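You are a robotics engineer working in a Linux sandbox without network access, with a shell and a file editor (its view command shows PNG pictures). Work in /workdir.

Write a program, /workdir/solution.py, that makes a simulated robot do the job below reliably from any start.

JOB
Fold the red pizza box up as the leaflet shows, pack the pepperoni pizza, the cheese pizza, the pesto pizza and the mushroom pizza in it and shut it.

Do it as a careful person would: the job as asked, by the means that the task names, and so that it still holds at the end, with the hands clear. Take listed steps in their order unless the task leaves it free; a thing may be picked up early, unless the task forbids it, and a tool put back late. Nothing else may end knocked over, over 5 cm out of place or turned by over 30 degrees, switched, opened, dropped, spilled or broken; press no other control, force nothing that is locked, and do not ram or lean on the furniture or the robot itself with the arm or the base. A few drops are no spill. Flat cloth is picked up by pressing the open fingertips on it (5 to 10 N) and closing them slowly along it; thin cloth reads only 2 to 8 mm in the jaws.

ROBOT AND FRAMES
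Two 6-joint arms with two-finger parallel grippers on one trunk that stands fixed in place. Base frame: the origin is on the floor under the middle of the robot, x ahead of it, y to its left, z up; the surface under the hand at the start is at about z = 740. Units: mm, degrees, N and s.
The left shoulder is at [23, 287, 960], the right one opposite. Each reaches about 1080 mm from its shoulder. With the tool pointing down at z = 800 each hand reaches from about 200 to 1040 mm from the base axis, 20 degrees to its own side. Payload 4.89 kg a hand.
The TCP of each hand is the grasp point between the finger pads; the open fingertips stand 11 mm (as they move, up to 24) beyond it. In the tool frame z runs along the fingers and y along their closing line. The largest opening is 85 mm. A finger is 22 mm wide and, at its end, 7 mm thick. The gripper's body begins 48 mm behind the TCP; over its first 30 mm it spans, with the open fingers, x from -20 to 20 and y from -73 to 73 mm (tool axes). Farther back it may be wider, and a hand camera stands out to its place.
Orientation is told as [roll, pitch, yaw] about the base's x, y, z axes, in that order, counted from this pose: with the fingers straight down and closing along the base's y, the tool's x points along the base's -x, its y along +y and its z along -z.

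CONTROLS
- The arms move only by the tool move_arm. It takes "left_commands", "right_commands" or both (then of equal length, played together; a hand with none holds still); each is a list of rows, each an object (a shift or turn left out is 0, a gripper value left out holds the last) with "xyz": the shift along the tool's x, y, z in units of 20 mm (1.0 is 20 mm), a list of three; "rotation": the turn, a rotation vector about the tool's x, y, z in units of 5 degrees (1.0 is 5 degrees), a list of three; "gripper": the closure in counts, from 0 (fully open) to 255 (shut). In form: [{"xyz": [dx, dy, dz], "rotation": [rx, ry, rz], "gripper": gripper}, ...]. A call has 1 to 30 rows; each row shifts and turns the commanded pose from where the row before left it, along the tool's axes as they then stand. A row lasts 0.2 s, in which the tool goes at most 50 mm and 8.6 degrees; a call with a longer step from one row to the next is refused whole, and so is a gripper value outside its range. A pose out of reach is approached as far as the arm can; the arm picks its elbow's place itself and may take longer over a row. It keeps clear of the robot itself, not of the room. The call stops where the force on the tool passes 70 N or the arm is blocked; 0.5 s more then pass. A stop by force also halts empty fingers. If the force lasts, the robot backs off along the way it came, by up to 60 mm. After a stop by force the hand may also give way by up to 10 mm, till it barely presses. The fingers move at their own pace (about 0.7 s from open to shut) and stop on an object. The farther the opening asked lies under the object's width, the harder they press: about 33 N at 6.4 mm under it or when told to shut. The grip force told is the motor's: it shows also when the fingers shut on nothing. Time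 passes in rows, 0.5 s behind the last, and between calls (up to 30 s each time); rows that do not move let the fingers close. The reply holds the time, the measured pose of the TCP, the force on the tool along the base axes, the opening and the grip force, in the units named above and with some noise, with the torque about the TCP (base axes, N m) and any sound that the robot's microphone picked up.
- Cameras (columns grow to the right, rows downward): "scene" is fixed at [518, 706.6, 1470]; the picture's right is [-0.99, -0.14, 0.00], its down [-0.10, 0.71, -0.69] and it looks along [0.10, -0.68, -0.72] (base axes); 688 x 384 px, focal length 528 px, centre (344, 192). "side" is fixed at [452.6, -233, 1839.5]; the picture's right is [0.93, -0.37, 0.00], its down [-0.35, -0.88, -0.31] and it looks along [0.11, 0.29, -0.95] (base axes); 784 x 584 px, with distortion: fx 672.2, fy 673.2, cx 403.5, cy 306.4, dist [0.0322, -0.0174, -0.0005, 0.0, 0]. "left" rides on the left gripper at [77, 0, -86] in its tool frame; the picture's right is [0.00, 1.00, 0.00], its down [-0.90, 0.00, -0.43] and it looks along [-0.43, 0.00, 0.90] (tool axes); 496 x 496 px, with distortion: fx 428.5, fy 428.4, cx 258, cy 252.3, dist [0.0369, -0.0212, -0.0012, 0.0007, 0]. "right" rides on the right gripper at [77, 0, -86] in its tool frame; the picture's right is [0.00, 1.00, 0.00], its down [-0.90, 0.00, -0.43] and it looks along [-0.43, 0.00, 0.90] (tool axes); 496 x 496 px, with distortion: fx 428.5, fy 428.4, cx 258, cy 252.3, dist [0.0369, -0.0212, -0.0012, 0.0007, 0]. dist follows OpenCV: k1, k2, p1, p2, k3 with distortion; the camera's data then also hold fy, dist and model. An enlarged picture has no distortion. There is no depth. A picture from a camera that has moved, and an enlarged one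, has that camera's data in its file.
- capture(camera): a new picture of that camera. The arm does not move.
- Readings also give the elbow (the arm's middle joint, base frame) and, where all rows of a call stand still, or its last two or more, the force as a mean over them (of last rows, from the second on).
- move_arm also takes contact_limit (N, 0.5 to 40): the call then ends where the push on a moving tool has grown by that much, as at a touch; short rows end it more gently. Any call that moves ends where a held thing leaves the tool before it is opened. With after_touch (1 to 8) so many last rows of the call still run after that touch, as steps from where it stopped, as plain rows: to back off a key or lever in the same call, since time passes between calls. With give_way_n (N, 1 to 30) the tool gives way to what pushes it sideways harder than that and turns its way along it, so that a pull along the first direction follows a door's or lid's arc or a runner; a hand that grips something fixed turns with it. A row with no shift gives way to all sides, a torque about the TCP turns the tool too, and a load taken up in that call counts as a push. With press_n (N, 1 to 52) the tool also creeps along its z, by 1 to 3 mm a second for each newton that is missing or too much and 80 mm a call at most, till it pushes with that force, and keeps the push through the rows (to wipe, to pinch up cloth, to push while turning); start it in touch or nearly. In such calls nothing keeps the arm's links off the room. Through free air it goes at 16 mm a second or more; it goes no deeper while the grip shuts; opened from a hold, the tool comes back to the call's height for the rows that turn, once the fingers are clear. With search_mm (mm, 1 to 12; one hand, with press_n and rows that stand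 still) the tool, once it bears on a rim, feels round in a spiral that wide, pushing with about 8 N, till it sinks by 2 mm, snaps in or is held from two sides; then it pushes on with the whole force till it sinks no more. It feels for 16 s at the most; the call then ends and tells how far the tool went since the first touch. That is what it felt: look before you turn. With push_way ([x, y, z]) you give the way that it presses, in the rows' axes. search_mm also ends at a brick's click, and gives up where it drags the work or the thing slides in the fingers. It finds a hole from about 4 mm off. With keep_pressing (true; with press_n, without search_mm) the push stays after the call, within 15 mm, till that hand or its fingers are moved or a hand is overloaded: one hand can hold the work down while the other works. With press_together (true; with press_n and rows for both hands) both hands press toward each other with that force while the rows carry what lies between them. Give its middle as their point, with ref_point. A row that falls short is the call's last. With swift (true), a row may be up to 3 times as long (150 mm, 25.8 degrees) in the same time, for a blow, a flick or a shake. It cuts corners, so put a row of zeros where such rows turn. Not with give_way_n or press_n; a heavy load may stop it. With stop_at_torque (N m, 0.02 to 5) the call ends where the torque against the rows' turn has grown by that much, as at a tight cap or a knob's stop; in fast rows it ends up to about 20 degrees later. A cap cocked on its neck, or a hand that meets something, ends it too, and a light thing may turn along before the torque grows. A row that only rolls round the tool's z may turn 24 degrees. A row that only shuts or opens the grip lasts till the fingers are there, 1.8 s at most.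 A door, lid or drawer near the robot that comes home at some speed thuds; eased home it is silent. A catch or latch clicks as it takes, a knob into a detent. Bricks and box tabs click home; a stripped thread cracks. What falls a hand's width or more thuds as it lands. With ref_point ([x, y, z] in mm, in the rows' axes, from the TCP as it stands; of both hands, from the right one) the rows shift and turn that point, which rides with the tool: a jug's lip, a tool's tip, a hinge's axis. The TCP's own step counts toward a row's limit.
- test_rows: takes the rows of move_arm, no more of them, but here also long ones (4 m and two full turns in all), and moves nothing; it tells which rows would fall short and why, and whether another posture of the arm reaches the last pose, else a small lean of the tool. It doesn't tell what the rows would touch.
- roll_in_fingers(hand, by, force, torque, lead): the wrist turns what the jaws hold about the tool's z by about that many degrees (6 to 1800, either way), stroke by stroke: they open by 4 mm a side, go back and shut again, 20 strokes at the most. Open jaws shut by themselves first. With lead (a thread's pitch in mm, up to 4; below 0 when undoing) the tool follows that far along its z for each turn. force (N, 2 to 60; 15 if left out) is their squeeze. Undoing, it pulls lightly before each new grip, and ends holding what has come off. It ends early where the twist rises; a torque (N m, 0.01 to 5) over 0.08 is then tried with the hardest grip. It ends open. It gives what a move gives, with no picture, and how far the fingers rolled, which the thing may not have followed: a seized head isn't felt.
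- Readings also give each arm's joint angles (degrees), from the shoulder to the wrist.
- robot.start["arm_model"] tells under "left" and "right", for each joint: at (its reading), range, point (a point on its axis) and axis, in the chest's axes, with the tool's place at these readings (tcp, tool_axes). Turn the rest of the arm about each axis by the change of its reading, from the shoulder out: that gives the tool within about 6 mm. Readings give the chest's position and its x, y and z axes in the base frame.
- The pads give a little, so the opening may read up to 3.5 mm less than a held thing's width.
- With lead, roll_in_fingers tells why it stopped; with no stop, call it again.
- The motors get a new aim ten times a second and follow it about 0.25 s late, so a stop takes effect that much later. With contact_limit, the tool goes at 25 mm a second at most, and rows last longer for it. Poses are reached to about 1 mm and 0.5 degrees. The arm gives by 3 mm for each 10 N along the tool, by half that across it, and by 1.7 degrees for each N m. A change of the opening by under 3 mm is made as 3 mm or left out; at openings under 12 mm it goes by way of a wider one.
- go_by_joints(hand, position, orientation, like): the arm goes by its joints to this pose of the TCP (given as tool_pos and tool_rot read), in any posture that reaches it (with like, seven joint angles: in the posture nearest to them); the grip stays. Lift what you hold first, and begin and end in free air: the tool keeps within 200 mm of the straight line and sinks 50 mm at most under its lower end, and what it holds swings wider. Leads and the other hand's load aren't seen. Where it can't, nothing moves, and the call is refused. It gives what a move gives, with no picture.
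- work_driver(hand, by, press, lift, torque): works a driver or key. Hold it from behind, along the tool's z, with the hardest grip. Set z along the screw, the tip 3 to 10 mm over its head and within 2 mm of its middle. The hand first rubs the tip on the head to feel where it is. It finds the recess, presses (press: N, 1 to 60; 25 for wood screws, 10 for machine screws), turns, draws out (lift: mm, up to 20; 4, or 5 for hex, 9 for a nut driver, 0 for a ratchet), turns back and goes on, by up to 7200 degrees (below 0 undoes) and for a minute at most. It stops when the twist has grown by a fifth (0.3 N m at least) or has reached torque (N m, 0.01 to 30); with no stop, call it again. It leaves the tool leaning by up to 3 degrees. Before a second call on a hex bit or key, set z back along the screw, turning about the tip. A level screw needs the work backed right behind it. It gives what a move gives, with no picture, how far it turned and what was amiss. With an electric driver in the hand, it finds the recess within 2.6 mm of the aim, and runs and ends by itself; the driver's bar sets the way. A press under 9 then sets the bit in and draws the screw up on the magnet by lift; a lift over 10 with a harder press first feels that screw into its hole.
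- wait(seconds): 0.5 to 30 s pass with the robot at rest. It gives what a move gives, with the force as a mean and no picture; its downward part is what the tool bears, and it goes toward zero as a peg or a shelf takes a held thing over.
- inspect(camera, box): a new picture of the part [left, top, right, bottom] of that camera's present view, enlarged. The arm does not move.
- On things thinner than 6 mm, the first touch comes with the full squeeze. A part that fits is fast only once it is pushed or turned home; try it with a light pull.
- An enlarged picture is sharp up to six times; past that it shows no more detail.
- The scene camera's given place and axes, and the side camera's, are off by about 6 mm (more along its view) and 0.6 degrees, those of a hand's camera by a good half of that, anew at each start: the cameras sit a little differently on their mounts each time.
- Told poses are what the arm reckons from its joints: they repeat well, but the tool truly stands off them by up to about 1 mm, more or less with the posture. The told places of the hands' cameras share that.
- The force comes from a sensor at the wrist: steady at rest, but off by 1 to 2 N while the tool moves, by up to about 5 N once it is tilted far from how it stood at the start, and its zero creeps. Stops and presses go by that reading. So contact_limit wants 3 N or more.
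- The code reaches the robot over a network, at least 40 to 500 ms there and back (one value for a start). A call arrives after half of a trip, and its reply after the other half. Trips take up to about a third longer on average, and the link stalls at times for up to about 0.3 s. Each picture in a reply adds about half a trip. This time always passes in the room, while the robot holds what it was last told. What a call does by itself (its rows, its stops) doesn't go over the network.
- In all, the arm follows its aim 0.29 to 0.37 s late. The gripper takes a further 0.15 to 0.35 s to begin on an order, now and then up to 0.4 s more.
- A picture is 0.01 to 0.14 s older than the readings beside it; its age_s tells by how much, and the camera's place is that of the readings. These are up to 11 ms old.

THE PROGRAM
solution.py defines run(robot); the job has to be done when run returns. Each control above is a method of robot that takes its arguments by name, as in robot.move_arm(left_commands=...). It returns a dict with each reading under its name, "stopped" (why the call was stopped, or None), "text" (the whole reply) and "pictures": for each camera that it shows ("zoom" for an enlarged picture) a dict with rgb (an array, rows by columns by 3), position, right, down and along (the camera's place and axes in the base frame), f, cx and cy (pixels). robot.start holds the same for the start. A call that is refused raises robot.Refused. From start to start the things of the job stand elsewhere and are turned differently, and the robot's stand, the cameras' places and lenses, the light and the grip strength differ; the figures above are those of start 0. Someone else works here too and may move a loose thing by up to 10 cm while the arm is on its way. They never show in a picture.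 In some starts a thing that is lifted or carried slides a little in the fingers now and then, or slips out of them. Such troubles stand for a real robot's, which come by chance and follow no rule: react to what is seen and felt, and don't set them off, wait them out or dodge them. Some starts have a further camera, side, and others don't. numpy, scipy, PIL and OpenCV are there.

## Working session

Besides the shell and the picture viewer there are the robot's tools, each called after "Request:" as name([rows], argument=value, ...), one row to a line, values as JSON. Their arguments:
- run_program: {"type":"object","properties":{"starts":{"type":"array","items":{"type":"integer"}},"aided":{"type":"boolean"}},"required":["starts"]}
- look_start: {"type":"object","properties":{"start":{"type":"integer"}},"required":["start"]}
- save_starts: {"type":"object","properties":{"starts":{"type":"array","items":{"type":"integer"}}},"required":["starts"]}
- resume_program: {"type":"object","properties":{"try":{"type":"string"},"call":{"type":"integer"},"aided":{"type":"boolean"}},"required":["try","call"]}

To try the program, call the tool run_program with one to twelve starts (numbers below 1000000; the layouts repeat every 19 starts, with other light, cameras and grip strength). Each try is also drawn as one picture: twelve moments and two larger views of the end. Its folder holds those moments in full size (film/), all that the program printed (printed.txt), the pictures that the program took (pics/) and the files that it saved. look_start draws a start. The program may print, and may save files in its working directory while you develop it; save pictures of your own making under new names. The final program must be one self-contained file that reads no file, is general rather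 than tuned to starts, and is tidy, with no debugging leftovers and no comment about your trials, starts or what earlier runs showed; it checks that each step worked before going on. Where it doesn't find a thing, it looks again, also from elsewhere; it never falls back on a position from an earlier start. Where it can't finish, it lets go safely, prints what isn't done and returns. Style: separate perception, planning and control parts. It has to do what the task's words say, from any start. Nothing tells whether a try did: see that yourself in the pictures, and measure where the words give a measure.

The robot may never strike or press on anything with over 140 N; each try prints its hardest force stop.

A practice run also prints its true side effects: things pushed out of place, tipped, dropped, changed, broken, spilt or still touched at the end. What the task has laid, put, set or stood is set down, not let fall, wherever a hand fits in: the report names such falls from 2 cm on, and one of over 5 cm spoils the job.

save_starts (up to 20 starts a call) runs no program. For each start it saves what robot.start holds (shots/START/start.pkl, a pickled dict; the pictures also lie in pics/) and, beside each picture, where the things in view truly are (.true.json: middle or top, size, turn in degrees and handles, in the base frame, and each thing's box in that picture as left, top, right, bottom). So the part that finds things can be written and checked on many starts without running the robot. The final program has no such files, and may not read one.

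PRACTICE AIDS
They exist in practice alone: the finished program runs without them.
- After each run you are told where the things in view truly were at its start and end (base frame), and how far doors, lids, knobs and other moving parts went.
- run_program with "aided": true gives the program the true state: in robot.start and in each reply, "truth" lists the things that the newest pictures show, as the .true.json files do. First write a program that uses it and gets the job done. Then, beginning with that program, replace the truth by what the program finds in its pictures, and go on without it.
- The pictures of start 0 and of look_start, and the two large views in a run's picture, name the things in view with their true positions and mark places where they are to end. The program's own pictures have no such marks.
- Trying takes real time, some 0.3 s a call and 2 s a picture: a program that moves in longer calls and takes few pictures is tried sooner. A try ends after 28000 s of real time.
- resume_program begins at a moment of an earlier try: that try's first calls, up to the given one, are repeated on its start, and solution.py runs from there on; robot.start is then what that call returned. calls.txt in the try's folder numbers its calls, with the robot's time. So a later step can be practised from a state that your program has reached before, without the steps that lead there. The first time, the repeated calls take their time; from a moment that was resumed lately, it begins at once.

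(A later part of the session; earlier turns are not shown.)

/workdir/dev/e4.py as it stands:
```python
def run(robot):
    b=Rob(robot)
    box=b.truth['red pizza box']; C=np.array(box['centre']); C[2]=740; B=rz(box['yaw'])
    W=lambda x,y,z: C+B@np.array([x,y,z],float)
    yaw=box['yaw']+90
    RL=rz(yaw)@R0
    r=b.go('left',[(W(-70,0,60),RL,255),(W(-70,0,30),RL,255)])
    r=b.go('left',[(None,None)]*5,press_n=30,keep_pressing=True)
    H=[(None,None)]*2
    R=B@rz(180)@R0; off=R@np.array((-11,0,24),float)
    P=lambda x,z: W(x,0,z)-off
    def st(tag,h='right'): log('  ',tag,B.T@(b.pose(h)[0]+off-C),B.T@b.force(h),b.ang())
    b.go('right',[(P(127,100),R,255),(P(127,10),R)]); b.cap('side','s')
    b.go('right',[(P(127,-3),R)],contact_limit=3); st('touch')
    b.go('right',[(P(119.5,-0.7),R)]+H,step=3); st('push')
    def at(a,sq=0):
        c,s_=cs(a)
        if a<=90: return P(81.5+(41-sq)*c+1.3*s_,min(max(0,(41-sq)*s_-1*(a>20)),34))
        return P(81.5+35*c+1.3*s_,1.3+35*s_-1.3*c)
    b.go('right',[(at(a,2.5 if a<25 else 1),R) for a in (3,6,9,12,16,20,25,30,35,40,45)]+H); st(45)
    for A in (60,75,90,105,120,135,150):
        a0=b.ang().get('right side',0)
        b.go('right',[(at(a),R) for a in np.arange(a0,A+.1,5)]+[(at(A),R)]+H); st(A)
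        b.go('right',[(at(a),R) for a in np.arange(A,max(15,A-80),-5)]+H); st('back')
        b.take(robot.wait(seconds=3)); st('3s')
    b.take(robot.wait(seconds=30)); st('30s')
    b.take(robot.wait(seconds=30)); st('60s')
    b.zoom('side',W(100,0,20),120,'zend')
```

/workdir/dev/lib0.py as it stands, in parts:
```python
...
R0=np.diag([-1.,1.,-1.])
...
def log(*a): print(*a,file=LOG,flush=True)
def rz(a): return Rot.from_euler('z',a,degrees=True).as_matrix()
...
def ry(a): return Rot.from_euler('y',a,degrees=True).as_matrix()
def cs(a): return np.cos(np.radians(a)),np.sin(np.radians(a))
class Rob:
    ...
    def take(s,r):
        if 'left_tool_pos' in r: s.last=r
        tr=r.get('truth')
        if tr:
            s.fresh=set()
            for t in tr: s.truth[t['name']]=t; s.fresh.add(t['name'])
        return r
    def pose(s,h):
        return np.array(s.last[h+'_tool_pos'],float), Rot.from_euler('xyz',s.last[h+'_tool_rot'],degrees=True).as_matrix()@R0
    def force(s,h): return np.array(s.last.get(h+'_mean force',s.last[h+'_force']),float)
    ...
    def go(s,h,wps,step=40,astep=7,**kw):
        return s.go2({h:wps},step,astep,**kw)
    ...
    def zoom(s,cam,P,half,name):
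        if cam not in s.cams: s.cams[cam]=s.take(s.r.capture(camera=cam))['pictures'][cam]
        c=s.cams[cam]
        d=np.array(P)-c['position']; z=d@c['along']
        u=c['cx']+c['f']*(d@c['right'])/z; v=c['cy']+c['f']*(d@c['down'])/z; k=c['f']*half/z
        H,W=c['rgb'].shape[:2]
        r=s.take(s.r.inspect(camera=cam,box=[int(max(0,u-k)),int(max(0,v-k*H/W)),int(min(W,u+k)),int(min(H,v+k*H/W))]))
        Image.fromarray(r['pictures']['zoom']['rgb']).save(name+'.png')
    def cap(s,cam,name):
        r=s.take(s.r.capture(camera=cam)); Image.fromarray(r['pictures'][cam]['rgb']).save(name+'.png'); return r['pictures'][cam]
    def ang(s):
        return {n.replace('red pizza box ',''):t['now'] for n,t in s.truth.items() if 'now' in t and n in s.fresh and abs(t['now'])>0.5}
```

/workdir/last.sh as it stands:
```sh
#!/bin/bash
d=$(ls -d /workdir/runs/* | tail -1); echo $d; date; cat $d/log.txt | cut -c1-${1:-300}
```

Request:
run_program(starts=[0], aided=true)

```text
start 0: the program ran to its end; ended at 175 s after 32 calls; force stops 0; side effects: pizza box is still touched; picture: runs/009_start0/film.png
truly, at the start (base frame, mm): red pizza box middle [496.0, 100.0, 741.0], turned -105.0 degrees; pepperoni pizza middle [626.0, -300.0, 753.0], turned 74.0 degrees; red pizza box inside top [498.0, 99.0, 743.0], turned -105.0 degrees; cheese pizza middle [650.0, -216.0, 753.0], turned 114.0 degrees; pesto pizza middle [541.0, -276.0, 753.0], turned 154.0 degrees; mushroom pizza middle [566.0, -191.0, 753.0], turned -166.0 degrees; red pizza box left back ear middle [626.0, 170.0, 741.0], turned to 0.0 degrees (shut 90.0, open 0.0); red pizza box back wall middle [600.0, 72.0, 741.0], turned to -0.0 degrees (shut 90.0, open 0.0); red pizza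 box left lid wing middle [725.0, 133.0, 741.0], turned to 0.0 degrees (shut 90.0, open 0.0); red pizza box lid middle [698.0, 45.0, 741.0], turned to 0.0 degrees (shut 90.0, open 0.0); red pizza box left side middle [523.0, 198.0, 741.0], turned to 0.0 degrees (shut 90.0, open 0.0); red pizza box right back ear middle [572.0, -27.0, 741.0], turned to 0.0 degrees (shut 90.0, open 0.0); red pizza box right lid wing middle [676.0, -45.0, 741.0], turned to 0.0 degrees (shut 90.0, open 0.0); red pizza box lid flap middle [792.0, 19.0, 741.0], turned to 0.0 degrees (shut 90.0, open 0.0); red pizza box right side middle [469.0, 1.0, 741.0], turned to 0.0 degrees (shut 90.0, open 0.0); pizza project tray middle [596.0, -246.0, 748.0], turned 74.0 degrees
truly, at the end (base frame, mm): red pizza box middle [498.0, 99.0, 741.0], turned -105.0 degrees; pepperoni pizza middle [626.0, -300.0, 753.0], turned 74.0 degrees; red pizza box inside top [500.0, 98.0, 743.0], turned -105.0 degrees; cheese pizza middle [650.0, -216.0, 753.0], turned 114.0 degrees; pesto pizza middle [541.0, -276.0, 753.0], turned 154.0 degrees; mushroom pizza middle [566.0, -191.0, 753.0], turned -166.0 degrees; red pizza box left side middle [525.0, 197.0, 742.0], turned to 0.5 degrees (shut 90.0, open 0.0); red pizza box right side middle [471.0, 0.0, 742.0], turned to 0.7 degrees (shut 90.0, open 0.0); red pizza box left back ear middle [628.0, 169.0, 742.0], turned to 0.2 degrees (shut 90.0, open 0.0); red pizza box left front ear middle [420.0, 226.0, 742.0], turned to 0.0 degrees (shut 90.0, open 0.0); red pizza box right front ear middle [366.0, 29.0, 742.0], turned to -0.0 degrees (shut 90.0, open 0.0); red pizza box right back ear middle [574.0, -27.0, 742.0], turned to 0.0 degrees (shut 90.0, open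 0.0); red pizza box front wall middle [394.0, 127.0, 742.0], turned to 0.1 degrees (shut 90.0, open 0.0); red pizza box back wall middle [601.0, 71.0, 742.0], turned to 0.2 degrees (shut 90.0, open 0.0); red pizza box wall top middle [371.0, 133.0, 742.0], turned to -0.0 degrees (shut 90.0, open 0.0); red pizza box inner wall middle [349.0, 140.0, 742.0], turned to -0.0 degrees (shut 90.0, open 0.0)
truly, parts that move: red pizza box left back ear turns from 90 (shut) to 0 (open) degrees: 0 at the start, 0 to 0.2 on the way, 0.2 at the end; red pizza box back wall turns from 90 (shut) to 0 (open) degrees: -0 at the start, -0 to 0.2 on the way, 0.2 at the end; red pizza box left lid wing turns from 90 (shut) to 0 (open) degrees: 0 at the start, 0 to 0 on the way, 0 at the end; red pizza box lid turns from 90 (shut) to 0 (open) degrees: 0 at the start, 0 to 0 on the way, 0 at the end; red pizza box left side turns from 90 (shut) to 0 (open) degrees: 0 at the start, 0 to 0.5 on the way, 0.5 at the end; red pizza box right back ear turns from 90 (shut) to 0 (open) degrees: 0 at the start, 0 to 0 on the way, 0 at the end; red pizza box right lid wing turns from 90 (shut) to 0 (open) degrees: 0 at the start, 0 to 0 on the way, 0 at the end; red pizza box lid flap turns from 90 (shut) to 0 (open) degrees: 0 at the start, 0 to 0 on the way, 0 at the end
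```

```bash
/workdir/last.sh | grep -v '#'
```

```text
/workdir/runs/009_start0
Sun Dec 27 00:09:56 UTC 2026
   touch [127.   -0.8   0. ] [-0.8 -0.2  0.2] {}
   push [122.5   0.6   0.1] [ 7.3 -0.8  3.8] {}
   45 [111.    1.   27.5] [-0.7 -0.5 -0.2] {'right side': 0.8}
   60 [103.1   0.7  34.2] [ 0.1 -0.5  0. ] {'right side': 0.8}
   back [120.9   0.6  14.3] [-0.5 -0.2  0.7] {'right side': 0.8}
   3s [120.9   0.4  14.3] [-0.4 -0.2  0.7] {'right side': 0.8}
   75 [93.8  0.7 34.2] [-0.1 -0.  -0. ] {'right side': 0.8}
   back [120.3   0.7  14. ] [-0.6 -0.4  1.2] {'right side': 0.8}
   3s [120.3   0.8  14. ] [-0.6 -0.5  1.3] {'right side': 0.8}
   90 [83.1  0.9 34.1] [ 0.3 -0.2  0.4] {'right side': 0.8}
   back [121.2   0.7  14.3] [-0.8 -0.7  0.1] {'right side': 0.8}
   3s [121.2   0.7  14.3] [-0.8 -0.8  0.1] {'right side': 0.8}
   105 [74.2  0.6 35.5] [-0.9 -0.3  0.4] {'right side': 0.8}
   back [118.8   0.4  19.8] [-0.8 -0.5  0.1] {'right side': 0.8}
   3s [118.7   0.4  19.9] [-0.9 -0.5  0.1] {'right side': 0.8}
   120 [66.1  1.1 32.7] [-0.3 -0.1 -0.2] {'right side': 0.8}
   back [112.3   0.3  27.7] [-1.4 -0.5  0.1] {'right side': 0.8}
   3s [112.3   0.3  27.8] [-1.6 -0.6  0.1] {'right side': 0.8}
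   135 [58.7  0.9 27. ] [-0.4 -0.6  0. ] {'right side': 0.8}
   back [104.1   0.8  34. ] [-1.  -0.2 -0.1] {'right side': 0.7}
   3s [104.1   0.8  33.9] [-1.1 -0.3 -0.1] {'right side': 0.7}
   150 [53.7  0.8 20.3] [-0.7 -0.5 -0.1] {'right side': 0.7}
   back [94.8  0.6 34.1] [-0.8 -0.4 -0.1] {'right side': 0.7}
   3s [94.8  0.6 34.1] [-1.  -0.4 -0.1] {'right side': 0.7}
   30s [94.8  0.5 34. ] [-1.  -0.4 -0.1] {'right side': 0.7}
   60s [94.8  0.5 34. ] [-1.1 -0.4 -0.1] {'right side': 0.7}
```

```bash
cd /workdir; python3 - <<'E'
s=open('dev/e4.py').read()
i=s.index("    b.go('right',[(at(a,2.5")
j=s.index("    for A in")
s=s[:i]+"""    for a in (3,6,9,12,16,20,25,30,35,40,45):
        b.go('right',[(at(a,3.5),R)]+H); st(a)
    if b.ang().get('right side',0)<20: return
"""+s[j:]
s=s.replace("-1*(a>20)","-max(0,a-45)*.2")
open('dev/e4.py','w').write(s)
E
cat dev/lib0.py dev/e4.py > solution.py
```

```text
(no output)
```

Request:
run_program(starts=[0], aided=true)

```text
start 0: the program ran to its end; ended at 30 s after 17 calls; force stops 0; side effects: pizza box is still touched; picture: runs/010_start0/film.png
truly, at the start (base frame, mm): red pizza box middle [496.0, 100.0, 741.0], turned -105.0 degrees; pepperoni pizza middle [626.0, -300.0, 753.0], turned 74.0 degrees; red pizza box inside top [498.0, 99.0, 743.0], turned -105.0 degrees; cheese pizza middle [650.0, -216.0, 753.0], turned 114.0 degrees; pesto pizza middle [541.0, -276.0, 753.0], turned 154.0 degrees; mushroom pizza middle [566.0, -191.0, 753.0], turned -166.0 degrees; red pizza box left back ear middle [626.0, 170.0, 741.0], turned to 0.0 degrees (shut 90.0, open 0.0); red pizza box back wall middle [600.0, 72.0, 741.0], turned to -0.0 degrees (shut 90.0, open 0.0); red pizza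 box left lid wing middle [725.0, 133.0, 741.0], turned to 0.0 degrees (shut 90.0, open 0.0); red pizza box lid middle [698.0, 45.0, 741.0], turned to 0.0 degrees (shut 90.0, open 0.0); red pizza box left side middle [523.0, 198.0, 741.0], turned to 0.0 degrees (shut 90.0, open 0.0); red pizza box right back ear middle [572.0, -27.0, 741.0], turned to 0.0 degrees (shut 90.0, open 0.0); red pizza box right lid wing middle [676.0, -45.0, 741.0], turned to 0.0 degrees (shut 90.0, open 0.0); red pizza box lid flap middle [792.0, 19.0, 741.0], turned to 0.0 degrees (shut 90.0, open 0.0); red pizza box right side middle [469.0, 1.0, 741.0], turned to 0.0 degrees (shut 90.0, open 0.0); pizza project tray middle [596.0, -246.0, 748.0], turned 74.0 degrees
truly, at the end (base frame, mm): red pizza box middle [498.0, 101.0, 741.0], turned -105.0 degrees; pepperoni pizza middle [626.0, -300.0, 753.0], turned 74.0 degrees; red pizza box inside top [499.0, 101.0, 743.0], turned -105.0 degrees; cheese pizza middle [650.0, -216.0, 753.0], turned 114.0 degrees; pesto pizza middle [541.0, -276.0, 753.0], turned 154.0 degrees; mushroom pizza middle [566.0, -191.0, 753.0], turned -166.0 degrees; red pizza box left side middle [525.0, 200.0, 742.0], turned to 1.7 degrees (shut 90.0, open 0.0); red pizza box right side middle [470.0, 3.0, 742.0], turned to 0.9 degrees (shut 90.0, open 0.0); red pizza box left back ear middle [627.0, 171.0, 742.0], turned to 0.1 degrees (shut 90.0, open 0.0); red pizza box left front ear middle [420.0, 229.0, 742.0], turned to 0.1 degrees (shut 90.0, open 0.0); red pizza box right back ear middle [573.0, -25.0, 742.0], turned to -0.0 degrees (shut 90.0, open 0.0); red pizza box right front ear middle [366.0, 32.0, 742.0], turned to -0.1 degrees (shut 90.0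, open 0.0); red pizza box front wall middle [394.0, 130.0, 742.0], turned to 0.4 degrees (shut 90.0, open 0.0); red pizza box back wall middle [601.0, 73.0, 742.0], turned to 0.4 degrees (shut 90.0, open 0.0); red pizza box wall top middle [371.0, 136.0, 742.0], turned to -0.0 degrees (shut 90.0, open 0.0); red pizza box inner wall middle [348.0, 142.0, 742.0], turned to -0.0 degrees (shut 90.0, open 0.0)
truly, parts that move: red pizza box left back ear turns from 90 (shut) to 0 (open) degrees: 0 at the start, 0 to 0.1 on the way, 0.1 at the end; red pizza box back wall turns from 90 (shut) to 0 (open) degrees: -0 at the start, -0 to 1.1 on the way, 0.4 at the end; red pizza box left lid wing turns from 90 (shut) to 0 (open) degrees: 0 at the start, 0 to 0 on the way, 0 at the end; red pizza box lid turns from 90 (shut) to 0 (open) degrees: 0 at the start, 0 to 0 on the way, 0 at the end; red pizza box left side turns from 90 (shut) to 0 (open) degrees: 0 at the start, 0 to 3.2 on the way, 1.7 at the end; red pizza box right back ear turns from 90 (shut) to 0 (open) degrees: 0 at the start, 0 to 0 on the way, -0 at the end; red pizza box right lid wing turns from 90 (shut) to 0 (open) degrees: 0 at the start, 0 to 0 on the way, 0 at the end; red pizza box lid flap turns from 90 (shut) to 0 (open) degrees: 0 at the start, 0 to 0 on the way, 0 at the end
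```

```bash
/workdir/last.sh | grep -v '#'
```

```text
/workdir/runs/010_start0
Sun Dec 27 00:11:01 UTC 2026
   touch [127.4  -0.6   0. ] [-0.5 -0.3  0.7] {}
   push [122.3   0.4   0.1] [ 9.2 -0.4  4.5] {}
   3 [122.1   0.4   0.9] [ 8.7  0.3 -0.3] {'right side': 1.2}
   6 [121.8   0.4   2.7] [ 8.7  0.2 -1.5] {'right side': 3.6}
   9 [121.6   0.5   4.2] [ 8.6  0.1 -1.7] {'right side': 5.5}
   12 [121.5   0.6   5.7] [ 9.  -0.4 -2.1] {'left side': 0.6, 'right side': 5.9}
   16 [121.3   0.8   8.5] [ 8.6  0.1 -2.4] {'left side': 1.3, 'right side': 6.3}
   20 [120.8   0.5  11.4] [10.4  1.5 -1.5] {'back wall': 0.7, 'left side': 1.8, 'right side': 7.3}
   25 [120.5   0.4  14.3] [11.6  0.9 -1.6] {'back wall': 0.9, 'left side': 2.5, 'right side': 8.1}
   30 [119.7   0.7  16.7] [14.7  0.8 -1.1] {'back wall': 1.0, 'left side': 2.9, 'right side': 9.9}
   35 [118.8   0.6  19.2] [16.4  0.8 -1.2] {'back wall': 1.1, 'left side': 3.2, 'right side': 11.9, 'front wall': 0.6}
   40 [110.8   0.1  24.4] [8.  0.3 0.1] {'left side': 1.7, 'right side': 0.9}
   45 [108.8   0.2  26.7] [-0.1 -0.1  0.2] {'left side': 1.7, 'right side': 0.9}
```

```bash
cd /workdir; python3 - <<'E'
s=open('dev/e4.py').read()
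s=s.replace("""    RL=rz(yaw)@R0
    r=b.go('left',[(W(-70,0,60),RL,255),(W(-70,0,30),RL,255)])
    r=b.go('left',[(None,None)]*5,press_n=30,keep_pressing=True)
""","""    RL=B@ry(-30)@rz(90)@R0; o=RL@np.array([0,0,24.])
    r=b.go('left',[(W(-10,0,60)-o,RL,255),(W(-10,0,9)-o,RL,255)])
    r=b.go('left',[(W(-10,0,-5)-o,RL)],contact_limit=4)
    r=b.go('left',[(b.cmd['left'][0]-[0,0,7],RL)]+[(None,None)]*2); log(b.force('left'))
""")
open('dev/e4.py','w').write(s)
E
cat dev/lib0.py dev/e4.py > solution.py
```

```text
(no output)
```

Request:
run_program(starts=[0], aided=true)

```text
start 0: the program ran to its end; ended at 31 s after 18 calls; force stops 0; side effects: pizza box is still touched; picture: runs/011_start0/film.png
truly, at the start (base frame, mm): red pizza box middle [496.0, 100.0, 741.0], turned -105.0 degrees; pepperoni pizza middle [626.0, -300.0, 753.0], turned 74.0 degrees; red pizza box inside top [498.0, 99.0, 743.0], turned -105.0 degrees; cheese pizza middle [650.0, -216.0, 753.0], turned 114.0 degrees; pesto pizza middle [541.0, -276.0, 753.0], turned 154.0 degrees; mushroom pizza middle [566.0, -191.0, 753.0], turned -166.0 degrees; red pizza box left back ear middle [626.0, 170.0, 741.0], turned to 0.0 degrees (shut 90.0, open 0.0); red pizza box back wall middle [600.0, 72.0, 741.0], turned to -0.0 degrees (shut 90.0, open 0.0); red pizza box left lid wing middle [725.0, 133.0, 741.0], turned to 0.0 degrees (shut 90.0, open 0.0); red pizza box lid middle [698.0, 45.0, 741.0], turned to 0.0 degrees (shut 90.0, open 0.0); red pizza box left side middle [523.0, 198.0, 741.0], turned to 0.0 degrees (shut 90.0, open 0.0); red pizza box right back ear middle [572.0, -27.0, 741.0], turned to 0.0 degrees (shut 90.0, open 0.0); red pizza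 box right lid wing middle [676.0, -45.0, 741.0], turned to 0.0 degrees (shut 90.0, open 0.0); red pizza box lid flap middle [792.0, 19.0, 741.0], turned to 0.0 degrees (shut 90.0, open 0.0); red pizza box right side middle [469.0, 1.0, 741.0], turned to 0.0 degrees (shut 90.0, open 0.0); pizza project tray middle [596.0, -246.0, 748.0], turned 74.0 degrees
truly, at the end (base frame, mm): red pizza box middle [497.0, 103.0, 741.0], turned -106.0 degrees; pepperoni pizza middle [626.0, -300.0, 753.0], turned 74.0 degrees; red pizza box inside top [499.0, 103.0, 743.0], turned -106.0 degrees; cheese pizza middle [650.0, -216.0, 753.0], turned 114.0 degrees; pesto pizza middle [541.0, -276.0, 753.0], turned 154.0 degrees; mushroom pizza middle [566.0, -191.0, 753.0], turned -166.0 degrees; red pizza box right side middle [470.0, 5.0, 742.0], turned to 1.3 degrees (shut 90.0, open 0.0); red pizza box left side middle [525.0, 201.0, 742.0], turned to 0.0 degrees (shut 90.0, open 0.0); red pizza box front wall middle [394.0, 132.0, 741.0], turned to 0.0 degrees (shut 90.0, open 0.0); red pizza box back wall middle [601.0, 74.0, 741.0], turned to 0.0 degrees (shut 90.0, open 0.0); red pizza box right back ear middle [572.0, -24.0, 742.0], turned to 0.0 degrees (shut 90.0, open 0.0); red pizza box right front ear middle [365.0, 34.0, 742.0], turned to 0.0 degrees (shut 90.0, open 0.0); red pizza box wall top middle [371.0, 138.0, 742.0], turned to -0.0 degrees (shut 90.0, open 0.0); red pizza box left back ear middle [627.0, 173.0, 742.0], turned to 0.0 degrees (shut 90.0, open 0.0); red pizza box left front ear middle [420.0, 230.0, 742.0], turned to 0.0 degrees (shut 90.0, open 0.0); red pizza box inner wall middle [348.0, 145.0, 742.0], turned to -0.0 degrees (shut 90.0,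 open 0.0)
truly, parts that move: red pizza box left back ear turns from 90 (shut) to 0 (open) degrees: 0 at the start, 0 to 0 on the way, 0 at the end; red pizza box back wall turns from 90 (shut) to 0 (open) degrees: -0 at the start, -0 to -0 on the way, 0 at the end; red pizza box left lid wing turns from 90 (shut) to 0 (open) degrees: 0 at the start, 0 to 0 on the way, 0 at the end; red pizza box lid turns from 90 (shut) to 0 (open) degrees: 0 at the start, 0 to 0 on the way, 0 at the end; red pizza box left side turns from 90 (shut) to 0 (open) degrees: 0 at the start, 0 to 0 on the way, 0 at the end; red pizza box right back ear turns from 90 (shut) to 0 (open) degrees: 0 at the start, 0 to 0 on the way, 0 at the end; red pizza box right lid wing turns from 90 (shut) to 0 (open) degrees: 0 at the start, 0 to 0 on the way, 0 at the end; red pizza box lid flap turns from 90 (shut) to 0 (open) degrees: 0 at the start, 0 to 0 on the way, 0 at the end
```

```bash
/workdir/last.sh
```

```text
/workdir/runs/011_start0
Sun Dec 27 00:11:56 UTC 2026
  # ["stopped in row 1 (left hand): the force on the tool changed by as much as was asked; the commanded pose now lies on the row's line, as far along as the tool got"]
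[-3.5 -0.1 14.3]
  # ["stopped in row 1 (right hand): the force on the tool changed by as much as was asked; the commanded pose now lies on the row's line, as far along as the tool got"]
   touch [127.5  -0.    0.1] [-0.8  0.7  1.4] {}
   push [120.4   0.   -0.1] [4.9 0.2 4. ] {}
   3 [119.1   0.1   1.4] [3.8 0.5 0.2] {'right side': 0.7}
   6 [119.   -0.    3.6] [0.4 0.1 0.1] {'right side': 1.3}
   9 [117.6   0.4   5.6] [-0.2  0.   0.3] {'right side': 1.3}
   12 [117.7   0.5   7.7] [-0.8 -0.1  0.4] {'right side': 1.3}
   16 [117.8   0.4   9.6] [-0.8 -0.7 -0. ] {'right side': 1.3}
   20 [116.6  -0.5  12.7] [-0.6 -0.1 -0. ] {'right side': 1.3}
   25 [115.5   0.3  15.5] [-0.3 -0.  -0.1] {'right side': 1.3}
   30 [114.5   0.4  18.3] [-0.2  0.1 -0.4] {'right side': 1.3}
   35 [112.4   0.5  21. ] [-0.8 -0.4  0.2] {'right side': 1.3}
   40 [110.4   0.4  23.7] [-0.8  0.1  0.2] {'right side': 1.3}
   45 [108.9  -0.2  25.8] [-1.   0.6  0.2] {'right side': 1.3}
```

```bash
cd /workdir; python3 - <<'E'
s=open('dev/e4.py').read()
s=s.replace("RL=B@ry(-30)@rz(90)@R0; o=RL@np.array([0,0,24.])","RL=B@ry(-20)@R0; o=RL@np.array([11,0,24.])")
s=s.replace("r=b.go('left',[(b.cmd['left'][0]-[0,0,7],RL)]+[(None,None)]*2)","r=b.go('left',[(None,None)]*6,press_n=35,keep_pressing=True,push_way=(RL.T@[0,0,-1.]).tolist())")
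s=s.replace("W(-10,0,","W(-25,0,")
s=s.replace("b.ang())","b.ang(),B.T@(b.truth['red pizza box']['centre']-C),B.T@b.force('left'))")
open('dev/e4.py','w').write(s)
E
cat dev/lib0.py dev/e4.py > solution.py
```

```text
(no output)
```

Request:
run_program(starts=[0], aided=true)

```text
start 0: the program ran to its end; ended at 35 s after 18 calls; force stops 0; side effects: pizza box is still touched; picture: runs/012_start0/film.png
truly, at the start (base frame, mm): red pizza box middle [496.0, 100.0, 741.0], turned -105.0 degrees; pepperoni pizza middle [626.0, -300.0, 753.0], turned 74.0 degrees; red pizza box inside top [498.0, 99.0, 743.0], turned -105.0 degrees; cheese pizza middle [650.0, -216.0, 753.0], turned 114.0 degrees; pesto pizza middle [541.0, -276.0, 753.0], turned 154.0 degrees; mushroom pizza middle [566.0, -191.0, 753.0], turned -166.0 degrees; red pizza box left back ear middle [626.0, 170.0, 741.0], turned to 0.0 degrees (shut 90.0, open 0.0); red pizza box back wall middle [600.0, 72.0, 741.0], turned to -0.0 degrees (shut 90.0, open 0.0); red pizza box left lid wing middle [725.0, 133.0, 741.0], turned to 0.0 degrees (shut 90.0, open 0.0); red pizza box lid middle [698.0, 45.0, 741.0], turned to 0.0 degrees (shut 90.0, open 0.0); red pizza box left side middle [523.0, 198.0, 741.0], turned to 0.0 degrees (shut 90.0, open 0.0); red pizza box right back ear middle [572.0, -27.0, 741.0], turned to 0.0 degrees (shut 90.0, open 0.0); red pizza box right lid wing middle [676.0, -45.0, 741.0], turned to 0.0 degrees (shut 90.0, open 0.0); red pizza box lid flap middle [792.0, 19.0, 741.0], turned to 0.0 degrees (shut 90.0, open 0.0); red pizza box right side middle [469.0, 1.0, 741.0], turned to 0.0 degrees (shut 90.0, open 0.0); pizza project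 tray middle [596.0, -246.0, 748.0], turned 74.0 degrees
truly, at the end (base frame, mm): red pizza box middle [497.0, 100.0, 741.0], turned -105.0 degrees; pepperoni pizza middle [626.0, -300.0, 753.0], turned 74.0 degrees; red pizza box inside top [499.0, 100.0, 743.0], turned -105.0 degrees; cheese pizza middle [650.0, -216.0, 753.0], turned 114.0 degrees; pesto pizza middle [541.0, -276.0, 753.0], turned 154.0 degrees; mushroom pizza middle [566.0, -191.0, 753.0], turned -166.0 degrees; red pizza box right side middle [470.0, 2.0, 742.0], turned to 0.1 degrees (shut 90.0, open 0.0); red pizza box left side middle [524.0, 199.0, 741.0], turned to 0.1 degrees (shut 90.0, open 0.0); red pizza box front wall middle [394.0, 129.0, 741.0], turned to 0.0 degrees (shut 90.0, open 0.0); red pizza box back wall middle [601.0, 72.0, 741.0], turned to 0.1 degrees (shut 90.0, open 0.0); red pizza box right back ear middle [573.0, -26.0, 742.0], turned to 0.1 degrees (shut 90.0, open 0.0); red pizza box right front ear middle [365.0, 31.0, 742.0], turned to -0.0 degrees (shut 90.0, open 0.0); red pizza box wall top middle [371.0, 135.0, 742.0], turned to -0.0 degrees (shut 90.0, open 0.0); red pizza box left back ear middle [627.0, 170.0, 742.0], turned to 0.1 degrees (shut 90.0, open 0.0); red pizza box left front ear middle [419.0, 227.0, 742.0], turned to 0.0 degrees (shut 90.0, open 0.0); red pizza box inner wall middle [348.0, 141.0, 742.0], turned to -0.0 degrees (shut 90.0, open 0.0)
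truly, parts that move: red pizza box left back ear turns from 90 (shut) to 0 (open) degrees: 0 at the start, 0 to 0.1 on the way, 0.1 at the end; red pizza box back wall turns from 90 (shut) to 0 (open) degrees: -0 at the start, -0 to 0.1 on the way, 0.1 at the end; red pizza box left lid wing turns from 90 (shut) to 0 (open) degrees: 0 at the start, 0 to 0 on the way, 0 at the end; red pizza box lid turns from 90 (shut) to 0 (open) degrees: 0 at the start, 0 to 0 on the way, 0 at the end; red pizza box left side turns from 90 (shut) to 0 (open) degrees: 0 at the start, 0 to 0.1 on the way, 0.1 at the end; red pizza box right back ear turns from 90 (shut) to 0 (open) degrees: 0 at the start, 0 to 0.1 on the way, 0.1 at the end; red pizza box right lid wing turns from 90 (shut) to 0 (open) degrees: 0 at the start, 0 to 0 on the way, 0 at the end; red pizza box lid flap turns from 90 (shut) to 0 (open) degrees: 0 at the start, 0 to 0 on the way, 0 at the end
```

```bash
/workdir/last.sh
```

```text
/workdir/runs/012_start0
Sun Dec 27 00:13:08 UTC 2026
  # ["stopped in row 1 (left hand): the force on the tool changed by as much as was asked; the commanded pose now lies on the row's line, as far along as the tool got"]
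[-6.1  1.3 27.3]
  # ["stopped in row 1 (right hand): the force on the tool changed by as much as was asked; the commanded pose now lies on the row's line, as far along as the tool got"]
   touch [127.2   0.4   0. ] [0.2 0.1 0.7] {} [0. 0. 1.] [ 0.7 -7.6 34.8]
   push [122.1   0.8   0.1] [11.9 -0.2  4.2] {} [0. 0. 1.] [ 0.2 -7.9 34.5]
   3 [121.8   0.8   0.3] [12.2  0.7  0.1] {} [-0.3  1.   1. ] [-0.3 -7.7 34.5]
   6 [121.7   0.7   3. ] [ 9.2  0.3 -1. ] {'right side': 3.9} [-0.3  1.   1. ] [-0.7 -7.4 34.5]
   9 [121.3   0.8   4.5] [ 8.7  0.7 -1.1] {'right side': 6.1} [-0.3  1.   1. ] [-0.9 -7.3 34.5]
   12 [121.    0.9   5.9] [10.5  1.9 -1.6] {'right side': 8.0} [-0.3  1.   1. ] [-1.3 -7.2 34.4]
   16 [116.8   0.4  10.2] [ 5.8  1.  -0.9] {} [-0.3  1.   1. ] [-1.3 -7.  34.3]
   20 [116.6   0.4  12.8] [-0.1  0.4  0.2] {} [-0.3  1.   1. ] [-1.2 -6.9 34.3]
   25 [115.7   0.4  15.1] [ 0.4  0.3 -0.3] {} [-0.3  1.   1. ] [-1.2 -6.9 34.2]
   30 [113.8   0.2  18.6] [-0.2 -0.3  0.3] {} [-0.3  1.   1. ] [-1.1 -6.8 34.2]
   35 [112.3   0.6  22.1] [-0.  -0.6 -0.4] {} [-0.3  1.   1. ] [-1.2 -6.7 34.2]
   40 [110.3   0.3  24.2] [ 0.  -0.6 -0.1] {} [-0.3  1.   1. ] [-1.2 -6.6 34.2]
   45 [108.5   0.3  26.2] [ 0.2  0.1 -0.3] {} [-0.3  1.   1. ] [-1.2 -6.5 34.1]
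```

```bash
cd /workdir; python3 - <<'E'
s=open('dev/e4.py').read()
s=s.replace("""    for a in (3,6,9,12,16,20,25,30,35,40,45):
        b.go('right',[(at(a,3.5),R)]+H); st(a)
""","""    for a in (0,3,6,8,10,12,14,16,18,20,23,26,30,35,40,45):
        b.go('right',[(at(a,6.5)-[0,0,1],R)]+H); st(a)
""")
s=s.replace("press_n=35","press_n=45")
s=s.replace("b.cap('side','s')","b.cap('side','s'); b.take(robot.wait(seconds=1)); st('free')")
open('dev/e4.py','w').write(s)
E
cat dev/lib0.py dev/e4.py > solution.py
```

```text
(no output)
```

Request:
run_program(starts=[0], aided=true)

```text
start 0: the program ran to its end; ended at 44 s after 24 calls; force stops 0; side effects: pizza box is still touched; picture: runs/013_start0/film.png
truly, at the start (base frame, mm): red pizza box middle [496.0, 100.0, 741.0], turned -105.0 degrees; pepperoni pizza middle [626.0, -300.0, 753.0], turned 74.0 degrees; red pizza box inside top [498.0, 99.0, 743.0], turned -105.0 degrees; cheese pizza middle [650.0, -216.0, 753.0], turned 114.0 degrees; pesto pizza middle [541.0, -276.0, 753.0], turned 154.0 degrees; mushroom pizza middle [566.0, -191.0, 753.0], turned -166.0 degrees; red pizza box left back ear middle [626.0, 170.0, 741.0], turned to 0.0 degrees (shut 90.0, open 0.0); red pizza box back wall middle [600.0, 72.0, 741.0], turned to -0.0 degrees (shut 90.0, open 0.0); red pizza box left lid wing middle [725.0, 133.0, 741.0], turned to 0.0 degrees (shut 90.0, open 0.0); red pizza box lid middle [698.0, 45.0, 741.0], turned to 0.0 degrees (shut 90.0, open 0.0); red pizza box left side middle [523.0, 198.0, 741.0], turned to 0.0 degrees (shut 90.0, open 0.0); red pizza box right back ear middle [572.0, -27.0, 741.0], turned to 0.0 degrees (shut 90.0, open 0.0); red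 pizza box right lid wing middle [676.0, -45.0, 741.0], turned to 0.0 degrees (shut 90.0, open 0.0); red pizza box lid flap middle [792.0, 19.0, 741.0], turned to 0.0 degrees (shut 90.0, open 0.0); red pizza box right side middle [469.0, 1.0, 741.0], turned to 0.0 degrees (shut 90.0, open 0.0); pizza project tray middle [596.0, -246.0, 748.0], turned 74.0 degrees
truly, at the end (base frame, mm): red pizza box middle [498.0, 101.0, 741.0], turned -106.0 degrees; pepperoni pizza middle [626.0, -300.0, 753.0], turned 74.0 degrees; red pizza box inside top [499.0, 100.0, 743.0], turned -106.0 degrees; cheese pizza middle [650.0, -216.0, 753.0], turned 114.0 degrees; pesto pizza middle [541.0, -276.0, 753.0], turned 154.0 degrees; mushroom pizza middle [566.0, -191.0, 753.0], turned -166.0 degrees; red pizza box right side middle [470.0, 2.0, 741.0], turned to 0.1 degrees (shut 90.0, open 0.0); red pizza box left side middle [525.0, 199.0, 741.0], turned to 0.2 degrees (shut 90.0, open 0.0); red pizza box back wall middle [601.0, 72.0, 741.0], turned to 0.2 degrees (shut 90.0, open 0.0); red pizza box front wall middle [394.0, 130.0, 742.0], turned to 0.0 degrees (shut 90.0, open 0.0); red pizza box right back ear middle [573.0, -26.0, 742.0], turned to 0.1 degrees (shut 90.0, open 0.0); red pizza box right front ear middle [365.0, 32.0, 742.0], turned to -0.0 degrees (shut 90.0, open 0.0); red pizza box left back ear middle [628.0, 170.0, 742.0], turned to 0.1 degrees (shut 90.0, open 0.0); red pizza box wall top middle [371.0, 136.0, 742.0], turned to -0.0 degrees (shut 90.0, open 0.0); red pizza box left front ear middle [420.0, 228.0, 742.0], turned to 0.0 degrees (shut 90.0, open 0.0); red pizza box inner wall middle [349.0, 142.0, 742.0], turned to -0.0 degrees (shut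 90.0, open 0.0)
truly, parts that move: red pizza box left back ear turns from 90 (shut) to 0 (open) degrees: 0 at the start, 0 to 0.1 on the way, 0.1 at the end; red pizza box back wall turns from 90 (shut) to 0 (open) degrees: -0 at the start, -0 to 0.2 on the way, 0.2 at the end; red pizza box left lid wing turns from 90 (shut) to 0 (open) degrees: 0 at the start, 0 to 0 on the way, 0 at the end; red pizza box lid turns from 90 (shut) to 0 (open) degrees: 0 at the start, 0 to 0 on the way, 0 at the end; red pizza box left side turns from 90 (shut) to 0 (open) degrees: 0 at the start, 0 to 0.2 on the way, 0.2 at the end; red pizza box right back ear turns from 90 (shut) to 0 (open) degrees: 0 at the start, 0 to 0.1 on the way, 0.1 at the end; red pizza box right lid wing turns from 90 (shut) to 0 (open) degrees: 0 at the start, 0 to 0 on the way, 0 at the end; red pizza box lid flap turns from 90 (shut) to 0 (open) degrees: 0 at the start, 0 to 0 on the way, 0 at the end
```

```bash
/workdir/last.sh
```

```text
/workdir/runs/013_start0
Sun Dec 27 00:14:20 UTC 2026
  # ["stopped in row 1 (left hand): the force on the tool changed by as much as was asked; the commanded pose now lies on the row's line, as far along as the tool got"]
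[-8.1  2.  33.9]
   free [126.6  -0.2   9.9] [-0.  -0.2  1.1] {} [0. 0. 1.] [  0.8 -10.5  45.1]
  # ["stopped in row 1 (right hand): the force on the tool changed by as much as was asked; the commanded pose now lies on the row's line, as far along as the tool got"]
   touch [126.6   0.5   0. ] [ 0.9 -1.4  3. ] {} [0. 0. 1.] [  0.8 -10.3  45.1]
   push [122.2   0.3   0.1] [8.2 0.2 3.3] {} [-0.3  1.   1. ] [  0.3 -10.1  44.8]
   0 [121.6   0.3   0.1] [18.7  0.   7.9] {} [-0.3  1.   1. ] [-0.6 -9.7 44.4]
   3 [121.3   0.4   0.1] [15.3  2.1  2.5] {} [-0.3  1.   1. ] [-1.  -9.7 44.6]
   6 [121.4   0.3   1.1] [14.2  2.6 -0.4] {'right side': 1.3} [-0.3  1.   1. ] [-1.4 -9.6 44.6]
   8 [121.3   0.4   1.7] [13.9  2.9 -1.2] {'right side': 2.4} [-0.3  1.   1. ] [-1.8 -9.5 44.6]
   10 [121.    0.4   2.9] [13.9  3.2 -1.4] {'right side': 3.7} [-0.3  1.   1. ] [-2.1 -9.4 44.5]
   12 [120.7   0.2   4.2] [13.8  3.3 -1.7] {'right side': 5.8} [-1.2  0.7  1. ] [-2.4 -9.4 44.5]
   14 [120.8   0.2   5.2] [13.9  3.5 -1.9] {'right side': 7.0} [-1.2  0.7  1. ] [-2.7 -9.3 44.4]
   16 [120.2   0.3   6.5] [13.1  3.5 -2.5] {'right side': 8.8} [-1.2  0.7  1. ] [-2.9 -9.1 44.4]
   18 [119.8   0.3   7.6] [12.8  3.3 -2.1] {'right side': 10.5} [-1.2  0.7  1. ] [-3.2 -9.  44.4]
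   20 [119.5   0.1   8.5] [12.9  3.5 -2.8] {'right side': 12.1} [-1.2  0.7  1. ] [-3.4 -8.9 44.4]
   23 [113.4  -0.4  12.7] [ 4.2  0.1 -0.8] {} [-1.2  0.7  1. ] [-3.2 -8.6 44.3]
   26 [113.6  -0.1  14.3] [-0.2 -0.5 -0.2] {} [-1.2  0.7  1. ] [-3.1 -8.5 44.4]
   30 [112.3   0.1  15.7] [-0.7 -0.5  0.1] {} [-1.2  0.7  1. ] [-3.  -8.4 44.4]
   35 [110.9   0.1  18.3] [-0.4 -0.1  0.2] {} [-1.5  1.7  1. ] [-3.1 -8.2 44.3]
   40 [108.9  -0.5  20.8] [-0.4 -0.2 -0.2] {} [-1.5  1.7  1. ] [-3.  -8.1 44.3]
   45 [107.2  -0.3  23. ] [ 0.   0.5 -0.1] {} [-1.5  1.7  1. ] [-3.  -8.  44.3]
```

```bash
cd /workdir; cat > dev/e5.py <<'E'
def run(robot):
    b=Rob(robot)
    box=b.truth['red pizza box']; C=np.array(box['centre']); C[2]=740; B=rz(box['yaw'])
    W=lambda x,y,z: C+B@np.array([x,y,z],float)
    RL=B@ry(-20)@R0; o=RL@np.array([11,0,24.])
    r=b.go('left',[(W(-5,0,60)-o,RL,255),(W(-5,0,9)-o,RL,255)])
    r=b.go('left',[(W(-5,0,-5)-o,RL)],contact_limit=4)
    r=b.go('left',[(None,None)]*6,press_n=35,keep_pressing=True,push_way=(RL.T@[0,0,-1.]).tolist())
    H=[(None,None)]*2
    R=B@rz(90)@R0; off=R@np.array((-11,0,24),float)
    P=lambda d,z: W(98,-d,z)-off
    F0=np.zeros(3)
    def st(tag,h='right'): log('  ',tag,B.T@(b.pose(h)[0]+off-C),B.T@(b.force(h)-F0),b.ang())
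    b.go('right',[(P(140,100),R,255),(P(140,10),R)]); b.cap('side','s'); b.take(robot.wait(seconds=1)); F0=b.force('right')
    b.go('right',[(P(140,-3),R)],contact_limit=3); st('touch')
    b.go('right',[(P(131,-0.7),R)]+H,step=3); st('push')
    L=50
    def at(a,sq=0):
        c,s_=cs(a)
        if a<=90: return P(83.3+(L-sq)*c+1.3*s_,min(max(0,(L-sq)*s_-max(0,a-45)*.2),38))
        return P(83.3+38*c+1.3*s_,1.3+38*s_-1.3*c)
    for a in (3,6,9,12,15,18,21,25,30,35,40,45):
        b.go('right',[(at(a,3),R)]+H); st(a)
    n='right front ear'
    if b.ang().get(n,0)<20: return
    for A in (60,75,90,105,120,135):
        a0=b.ang().get(n,0)
        b.go('right',[(at(a),R) for a in np.arange(a0,A+.1,5)]+[(at(A),R)]+H); st(A)
        b.go('right',[(at(a)+B@[0,-3,0],R) for a in np.arange(A,max(15,A-70),-5)]+H); st('back')
        b.take(robot.wait(seconds=3)); st('3s')
    b.take(robot.wait(seconds=30)); st('30s')
    b.take(robot.wait(seconds=30)); st('60s')
    b.zoom('side',W(100,-80,20),120,'zend')
E
cat dev/lib0.py dev/e5.py > solution.py
```

```text
(no output)
```

Request:
run_program(starts=[0], aided=true)

```text
start 0: the program ran to its end; ended at 173 s after 41 calls; force stops 0; side effects: pizza box is still touched; picture: runs/014_start0/film.png
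truly, at the start (base frame, mm): red pizza box middle [496.0, 100.0, 741.0], turned -105.0 degrees; pepperoni pizza middle [626.0, -300.0, 753.0], turned 74.0 degrees; red pizza box inside top [498.0, 99.0, 743.0], turned -105.0 degrees; cheese pizza middle [650.0, -216.0, 753.0], turned 114.0 degrees; pesto pizza middle [541.0, -276.0, 753.0], turned 154.0 degrees; mushroom pizza middle [566.0, -191.0, 753.0], turned -166.0 degrees; red pizza box left back ear middle [626.0, 170.0, 741.0], turned to 0.0 degrees (shut 90.0, open 0.0); red pizza box back wall middle [600.0, 72.0, 741.0], turned to -0.0 degrees (shut 90.0, open 0.0); red pizza box left lid wing middle [725.0, 133.0, 741.0], turned to 0.0 degrees (shut 90.0, open 0.0); red pizza box lid middle [698.0, 45.0, 741.0], turned to 0.0 degrees (shut 90.0, open 0.0); red pizza box left side middle [523.0, 198.0, 741.0], turned to 0.0 degrees (shut 90.0, open 0.0); red pizza box right back ear middle [572.0, -27.0, 741.0], turned to 0.0 degrees (shut 90.0, open 0.0); red pizza box right lid wing middle [676.0, -45.0, 741.0], turned to 0.0 degrees (shut 90.0, open 0.0); red pizza box lid flap middle [792.0, 19.0, 741.0], turned to 0.0 degrees (shut 90.0, open 0.0); red pizza box right side middle [469.0, 1.0, 741.0], turned to 0.0 degrees (shut 90.0, open 0.0); pizza project tray middle [596.0, -246.0, 748.0], turned 74.0 degrees
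truly, at the end (base frame, mm): red pizza box middle [499.0, 100.0, 741.0], turned -104.0 degrees; pepperoni pizza middle [626.0, -300.0, 753.0], turned 74.0 degrees; red pizza box inside top [501.0, 100.0, 743.0], turned -104.0 degrees; cheese pizza middle [650.0, -216.0, 753.0], turned 114.0 degrees; pesto pizza middle [541.0, -276.0, 753.0], turned 154.0 degrees; mushroom pizza middle [566.0, -191.0, 753.0], turned -166.0 degrees; red pizza box right front ear middle [370.0, 28.0, 751.0], turned to 21.4 degrees (shut 90.0, open 0.0); red pizza box left side middle [525.0, 199.0, 742.0], turned to 0.1 degrees (shut 90.0, open 0.0); red pizza box right side middle [474.0, 1.0, 742.0], turned to 0.2 degrees (shut 90.0, open 0.0); red pizza box back wall middle [603.0, 73.0, 741.0], turned to 0.1 degrees (shut 90.0, open 0.0); red pizza box front wall middle [395.0, 127.0, 742.0], turned to 0.0 degrees (shut 90.0, open 0.0); red pizza box wall top middle [372.0, 133.0, 742.0], turned to -0.0 degrees (shut 90.0, open 0.0); red pizza box inner wall middle [350.0, 139.0, 742.0], turned to -0.0 degrees (shut 90.0, open 0.0); red pizza box left back ear middle [628.0, 172.0, 742.0], turned to 0.2 degrees (shut 90.0, open 0.0); red pizza box left front ear middle [419.0, 226.0, 742.0], turned to 0.0 degrees (shut 90.0, open 0.0); red pizza box right back ear middle [577.0, -25.0, 742.0], turned to 0.2 degrees (shut 90.0, open 0.0)
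truly, parts that move: red pizza box left back ear turns from 90 (shut) to 0 (open) degrees: 0 at the start, 0 to 0.2 on the way, 0.2 at the end; red pizza box back wall turns from 90 (shut) to 0 (open) degrees: -0 at the start, -0 to 0.1 on the way, 0.1 at the end; red pizza box left lid wing turns from 90 (shut) to 0 (open) degrees: 0 at the start, 0 to 0 on the way, 0 at the end; red pizza box lid turns from 90 (shut) to 0 (open) degrees: 0 at the start, 0 to 0 on the way, 0 at the end; red pizza box left side turns from 90 (shut) to 0 (open) degrees: 0 at the start, 0 to 0.1 on the way, 0.1 at the end; red pizza box right back ear turns from 90 (shut) to 0 (open) degrees: 0 at the start, 0 to 0.2 on the way, 0.2 at the end; red pizza box right lid wing turns from 90 (shut) to 0 (open) degrees: 0 at the start, 0 to 0 on the way, 0 at the end; red pizza box lid flap turns from 90 (shut) to 0 (open) degrees: 0 at the start, 0 to 0 on the way, 0 at the end
```

```bash
/workdir/last.sh | grep -v '#'
```

```text
/workdir/runs/014_start0
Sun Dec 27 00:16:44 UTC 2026
   touch [  98.7 -140.1    0.1] [-0.7 -0.   0.1] {}
   push [  98.1 -134.4    0. ] [  1.6 -11.1   2.9] {}
   3 [  98.5 -133.2    1.4] [  1.7 -10.6  -0.7] {'right front ear': 1.4}
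   6 [  98.4 -132.8    4.1] [ 2.6 -9.1 -0.3] {'right front ear': 4.3}
   9 [  98.3 -132.5    7. ] [ 3.9 -9.2 -0.4] {'right front ear': 7.4}
   12 [  98.1 -132.     9.3] [ 2.9 -6.9 -0.3] {'right front ear': 9.8}
   15 [  98.  -131.5   11.8] [ 1.  -8.6  0.1] {'right front ear': 12.8}
   18 [  98.1 -131.    14. ] [-0.  -7.4  0.5] {'right front ear': 15.3}
   21 [  98.2 -130.2   16.5] [ 1.4 -9.1  0.8] {'right front ear': 18.0}
   25 [  98.1 -128.7   20.5] [ 2.1 -8.   1.6] {'right front ear': 22.4}
   30 [  98.1 -126.8   24.3] [ 1.5 -8.5  1.9] {'right front ear': 26.9}
   35 [  98.1 -125.2   27.7] [  2.4 -10.3   3.3] {'right front ear': 31.0}
   40 [  98.1 -122.6   31.3] [ 2.6 -9.3  3.1] {'right front ear': 35.8}
   45 [  98.1 -120.1   34.7] [ 3.1 -9.4  5.3] {'right front ear': 40.4}
   60 [  97.7 -112.6   41.9] [  3.7 -10.7  10.5] {'right front ear': 51.5}
   back [  97.3 -133.4   17.2] [-0.6  0.1 -0.2] {'right front ear': 23.1}
   3s [  97.3 -133.4   17.2] [-0.7  0.1 -0. ] {'right front ear': 23.1}
   75 [ 98.1 -97.4  38. ] [-0.  -0.5 -1.2] {'right front ear': 23.1}
   back [  97.5 -133.6   16.8] [-0.3 -0.3 -0.4] {'right front ear': 23.1}
   3s [  97.6 -133.6   16.9] [-0.1 -0.1 -0.1] {'right front ear': 23.1}
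   90 [ 98.1 -85.1  38.1] [-0.2 -1.  -0.8] {'right front ear': 23.1}
   back [  97.5 -132.4   21.2] [-0.1 -0.6 -0.6] {'right front ear': 23.1}
   3s [  97.5 -132.3   21.2] [ 0.1 -0.6 -0.6] {'right front ear': 23.1}
   105 [ 97.4 -74.8  38. ] [-0.1 -0.  -0.7] {'right front ear': 23.1}
   back [  97.2 -125.8   31.5] [-0.4 -0.  -1.1] {'right front ear': 23.1}
   3s [  97.2 -125.8   31.6] [-0.3  0.1 -1.3] {'right front ear': 23.1}
   120 [ 97.5 -66.4  34.5] [-0.2 -0.4 -1. ] {'right front ear': 23.1}
   back [  97.4 -116.4   37.8] [ 0.1 -0.2 -0.9] {'right front ear': 23.1}
   3s [  97.4 -116.4   37.8] [ 0.2 -0.1 -1. ] {'right front ear': 23.1}
   135 [ 97.5 -58.2  28.5] [-0.5 -0.5 -0.5] {'right front ear': 21.4}
   back [  97.8 -105.5   37.2] [-0.4 -0.1 -1. ] {'right front ear': 21.4}
   3s [  97.7 -105.4   37.2] [-0.4  0.  -1. ] {'right front ear': 21.4}
   30s [  97.7 -105.4   37.2] [-0.4  0.  -1.1] {'right front ear': 21.4}
   60s [  97.7 -105.4   37.2] [-0.5  0.1 -1. ] {'right front ear': 21.4}
```

```bash
cd /workdir; python3 - <<'E'
s=open('dev/e5.py').read()
i=s.index("    for a in (3,6,9")
s=s[:i]+"""    b.go('right',[(at(a,3),R) for a in (3,6,9,12,15,18,21,25,30,35,40,45,50,55)]+H); st(55)
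    n='right front ear'
    L=51.5
    def at2(a):
        c,s_=cs(a)
        if a<=90: return P(83.3+L*c+1.3*s_,min(max(0,L*s_-8),38))
        return P(83.3+38*c+1.3*s_,1.3+38*s_-1.3*c)
    b.go('right',[(P(140,35),R),(P(140,10),R)]+H,step=5); st('off')
    if b.ang().get(n,0)<10: return
    for A,T in ((60,0),(75,0),(90,0),(90,20),(105,0),(120,0),(120,20),(135,0)):
        a0=b.ang().get(n,0)
        b.go('right',[(at2(a),R) for a in np.arange(a0,A+.1,5)]+[(at2(A),R)]+H); st(A)
        if T: b.take(robot.wait(seconds=T)); st('held')
        b.go('right',[(at2(a)+B@[0,-3,0],R) for a in np.arange(A,max(15,A-50),-5)]+H); st('back')
    b.take(robot.wait(seconds=30)); st('30s')
    b.take(robot.wait(seconds=30)); st('60s')
"""
open('dev/e5.py','w').write(s)
E
cat dev/lib0.py dev/e5.py > solution.py
```

```text
(no output)
```

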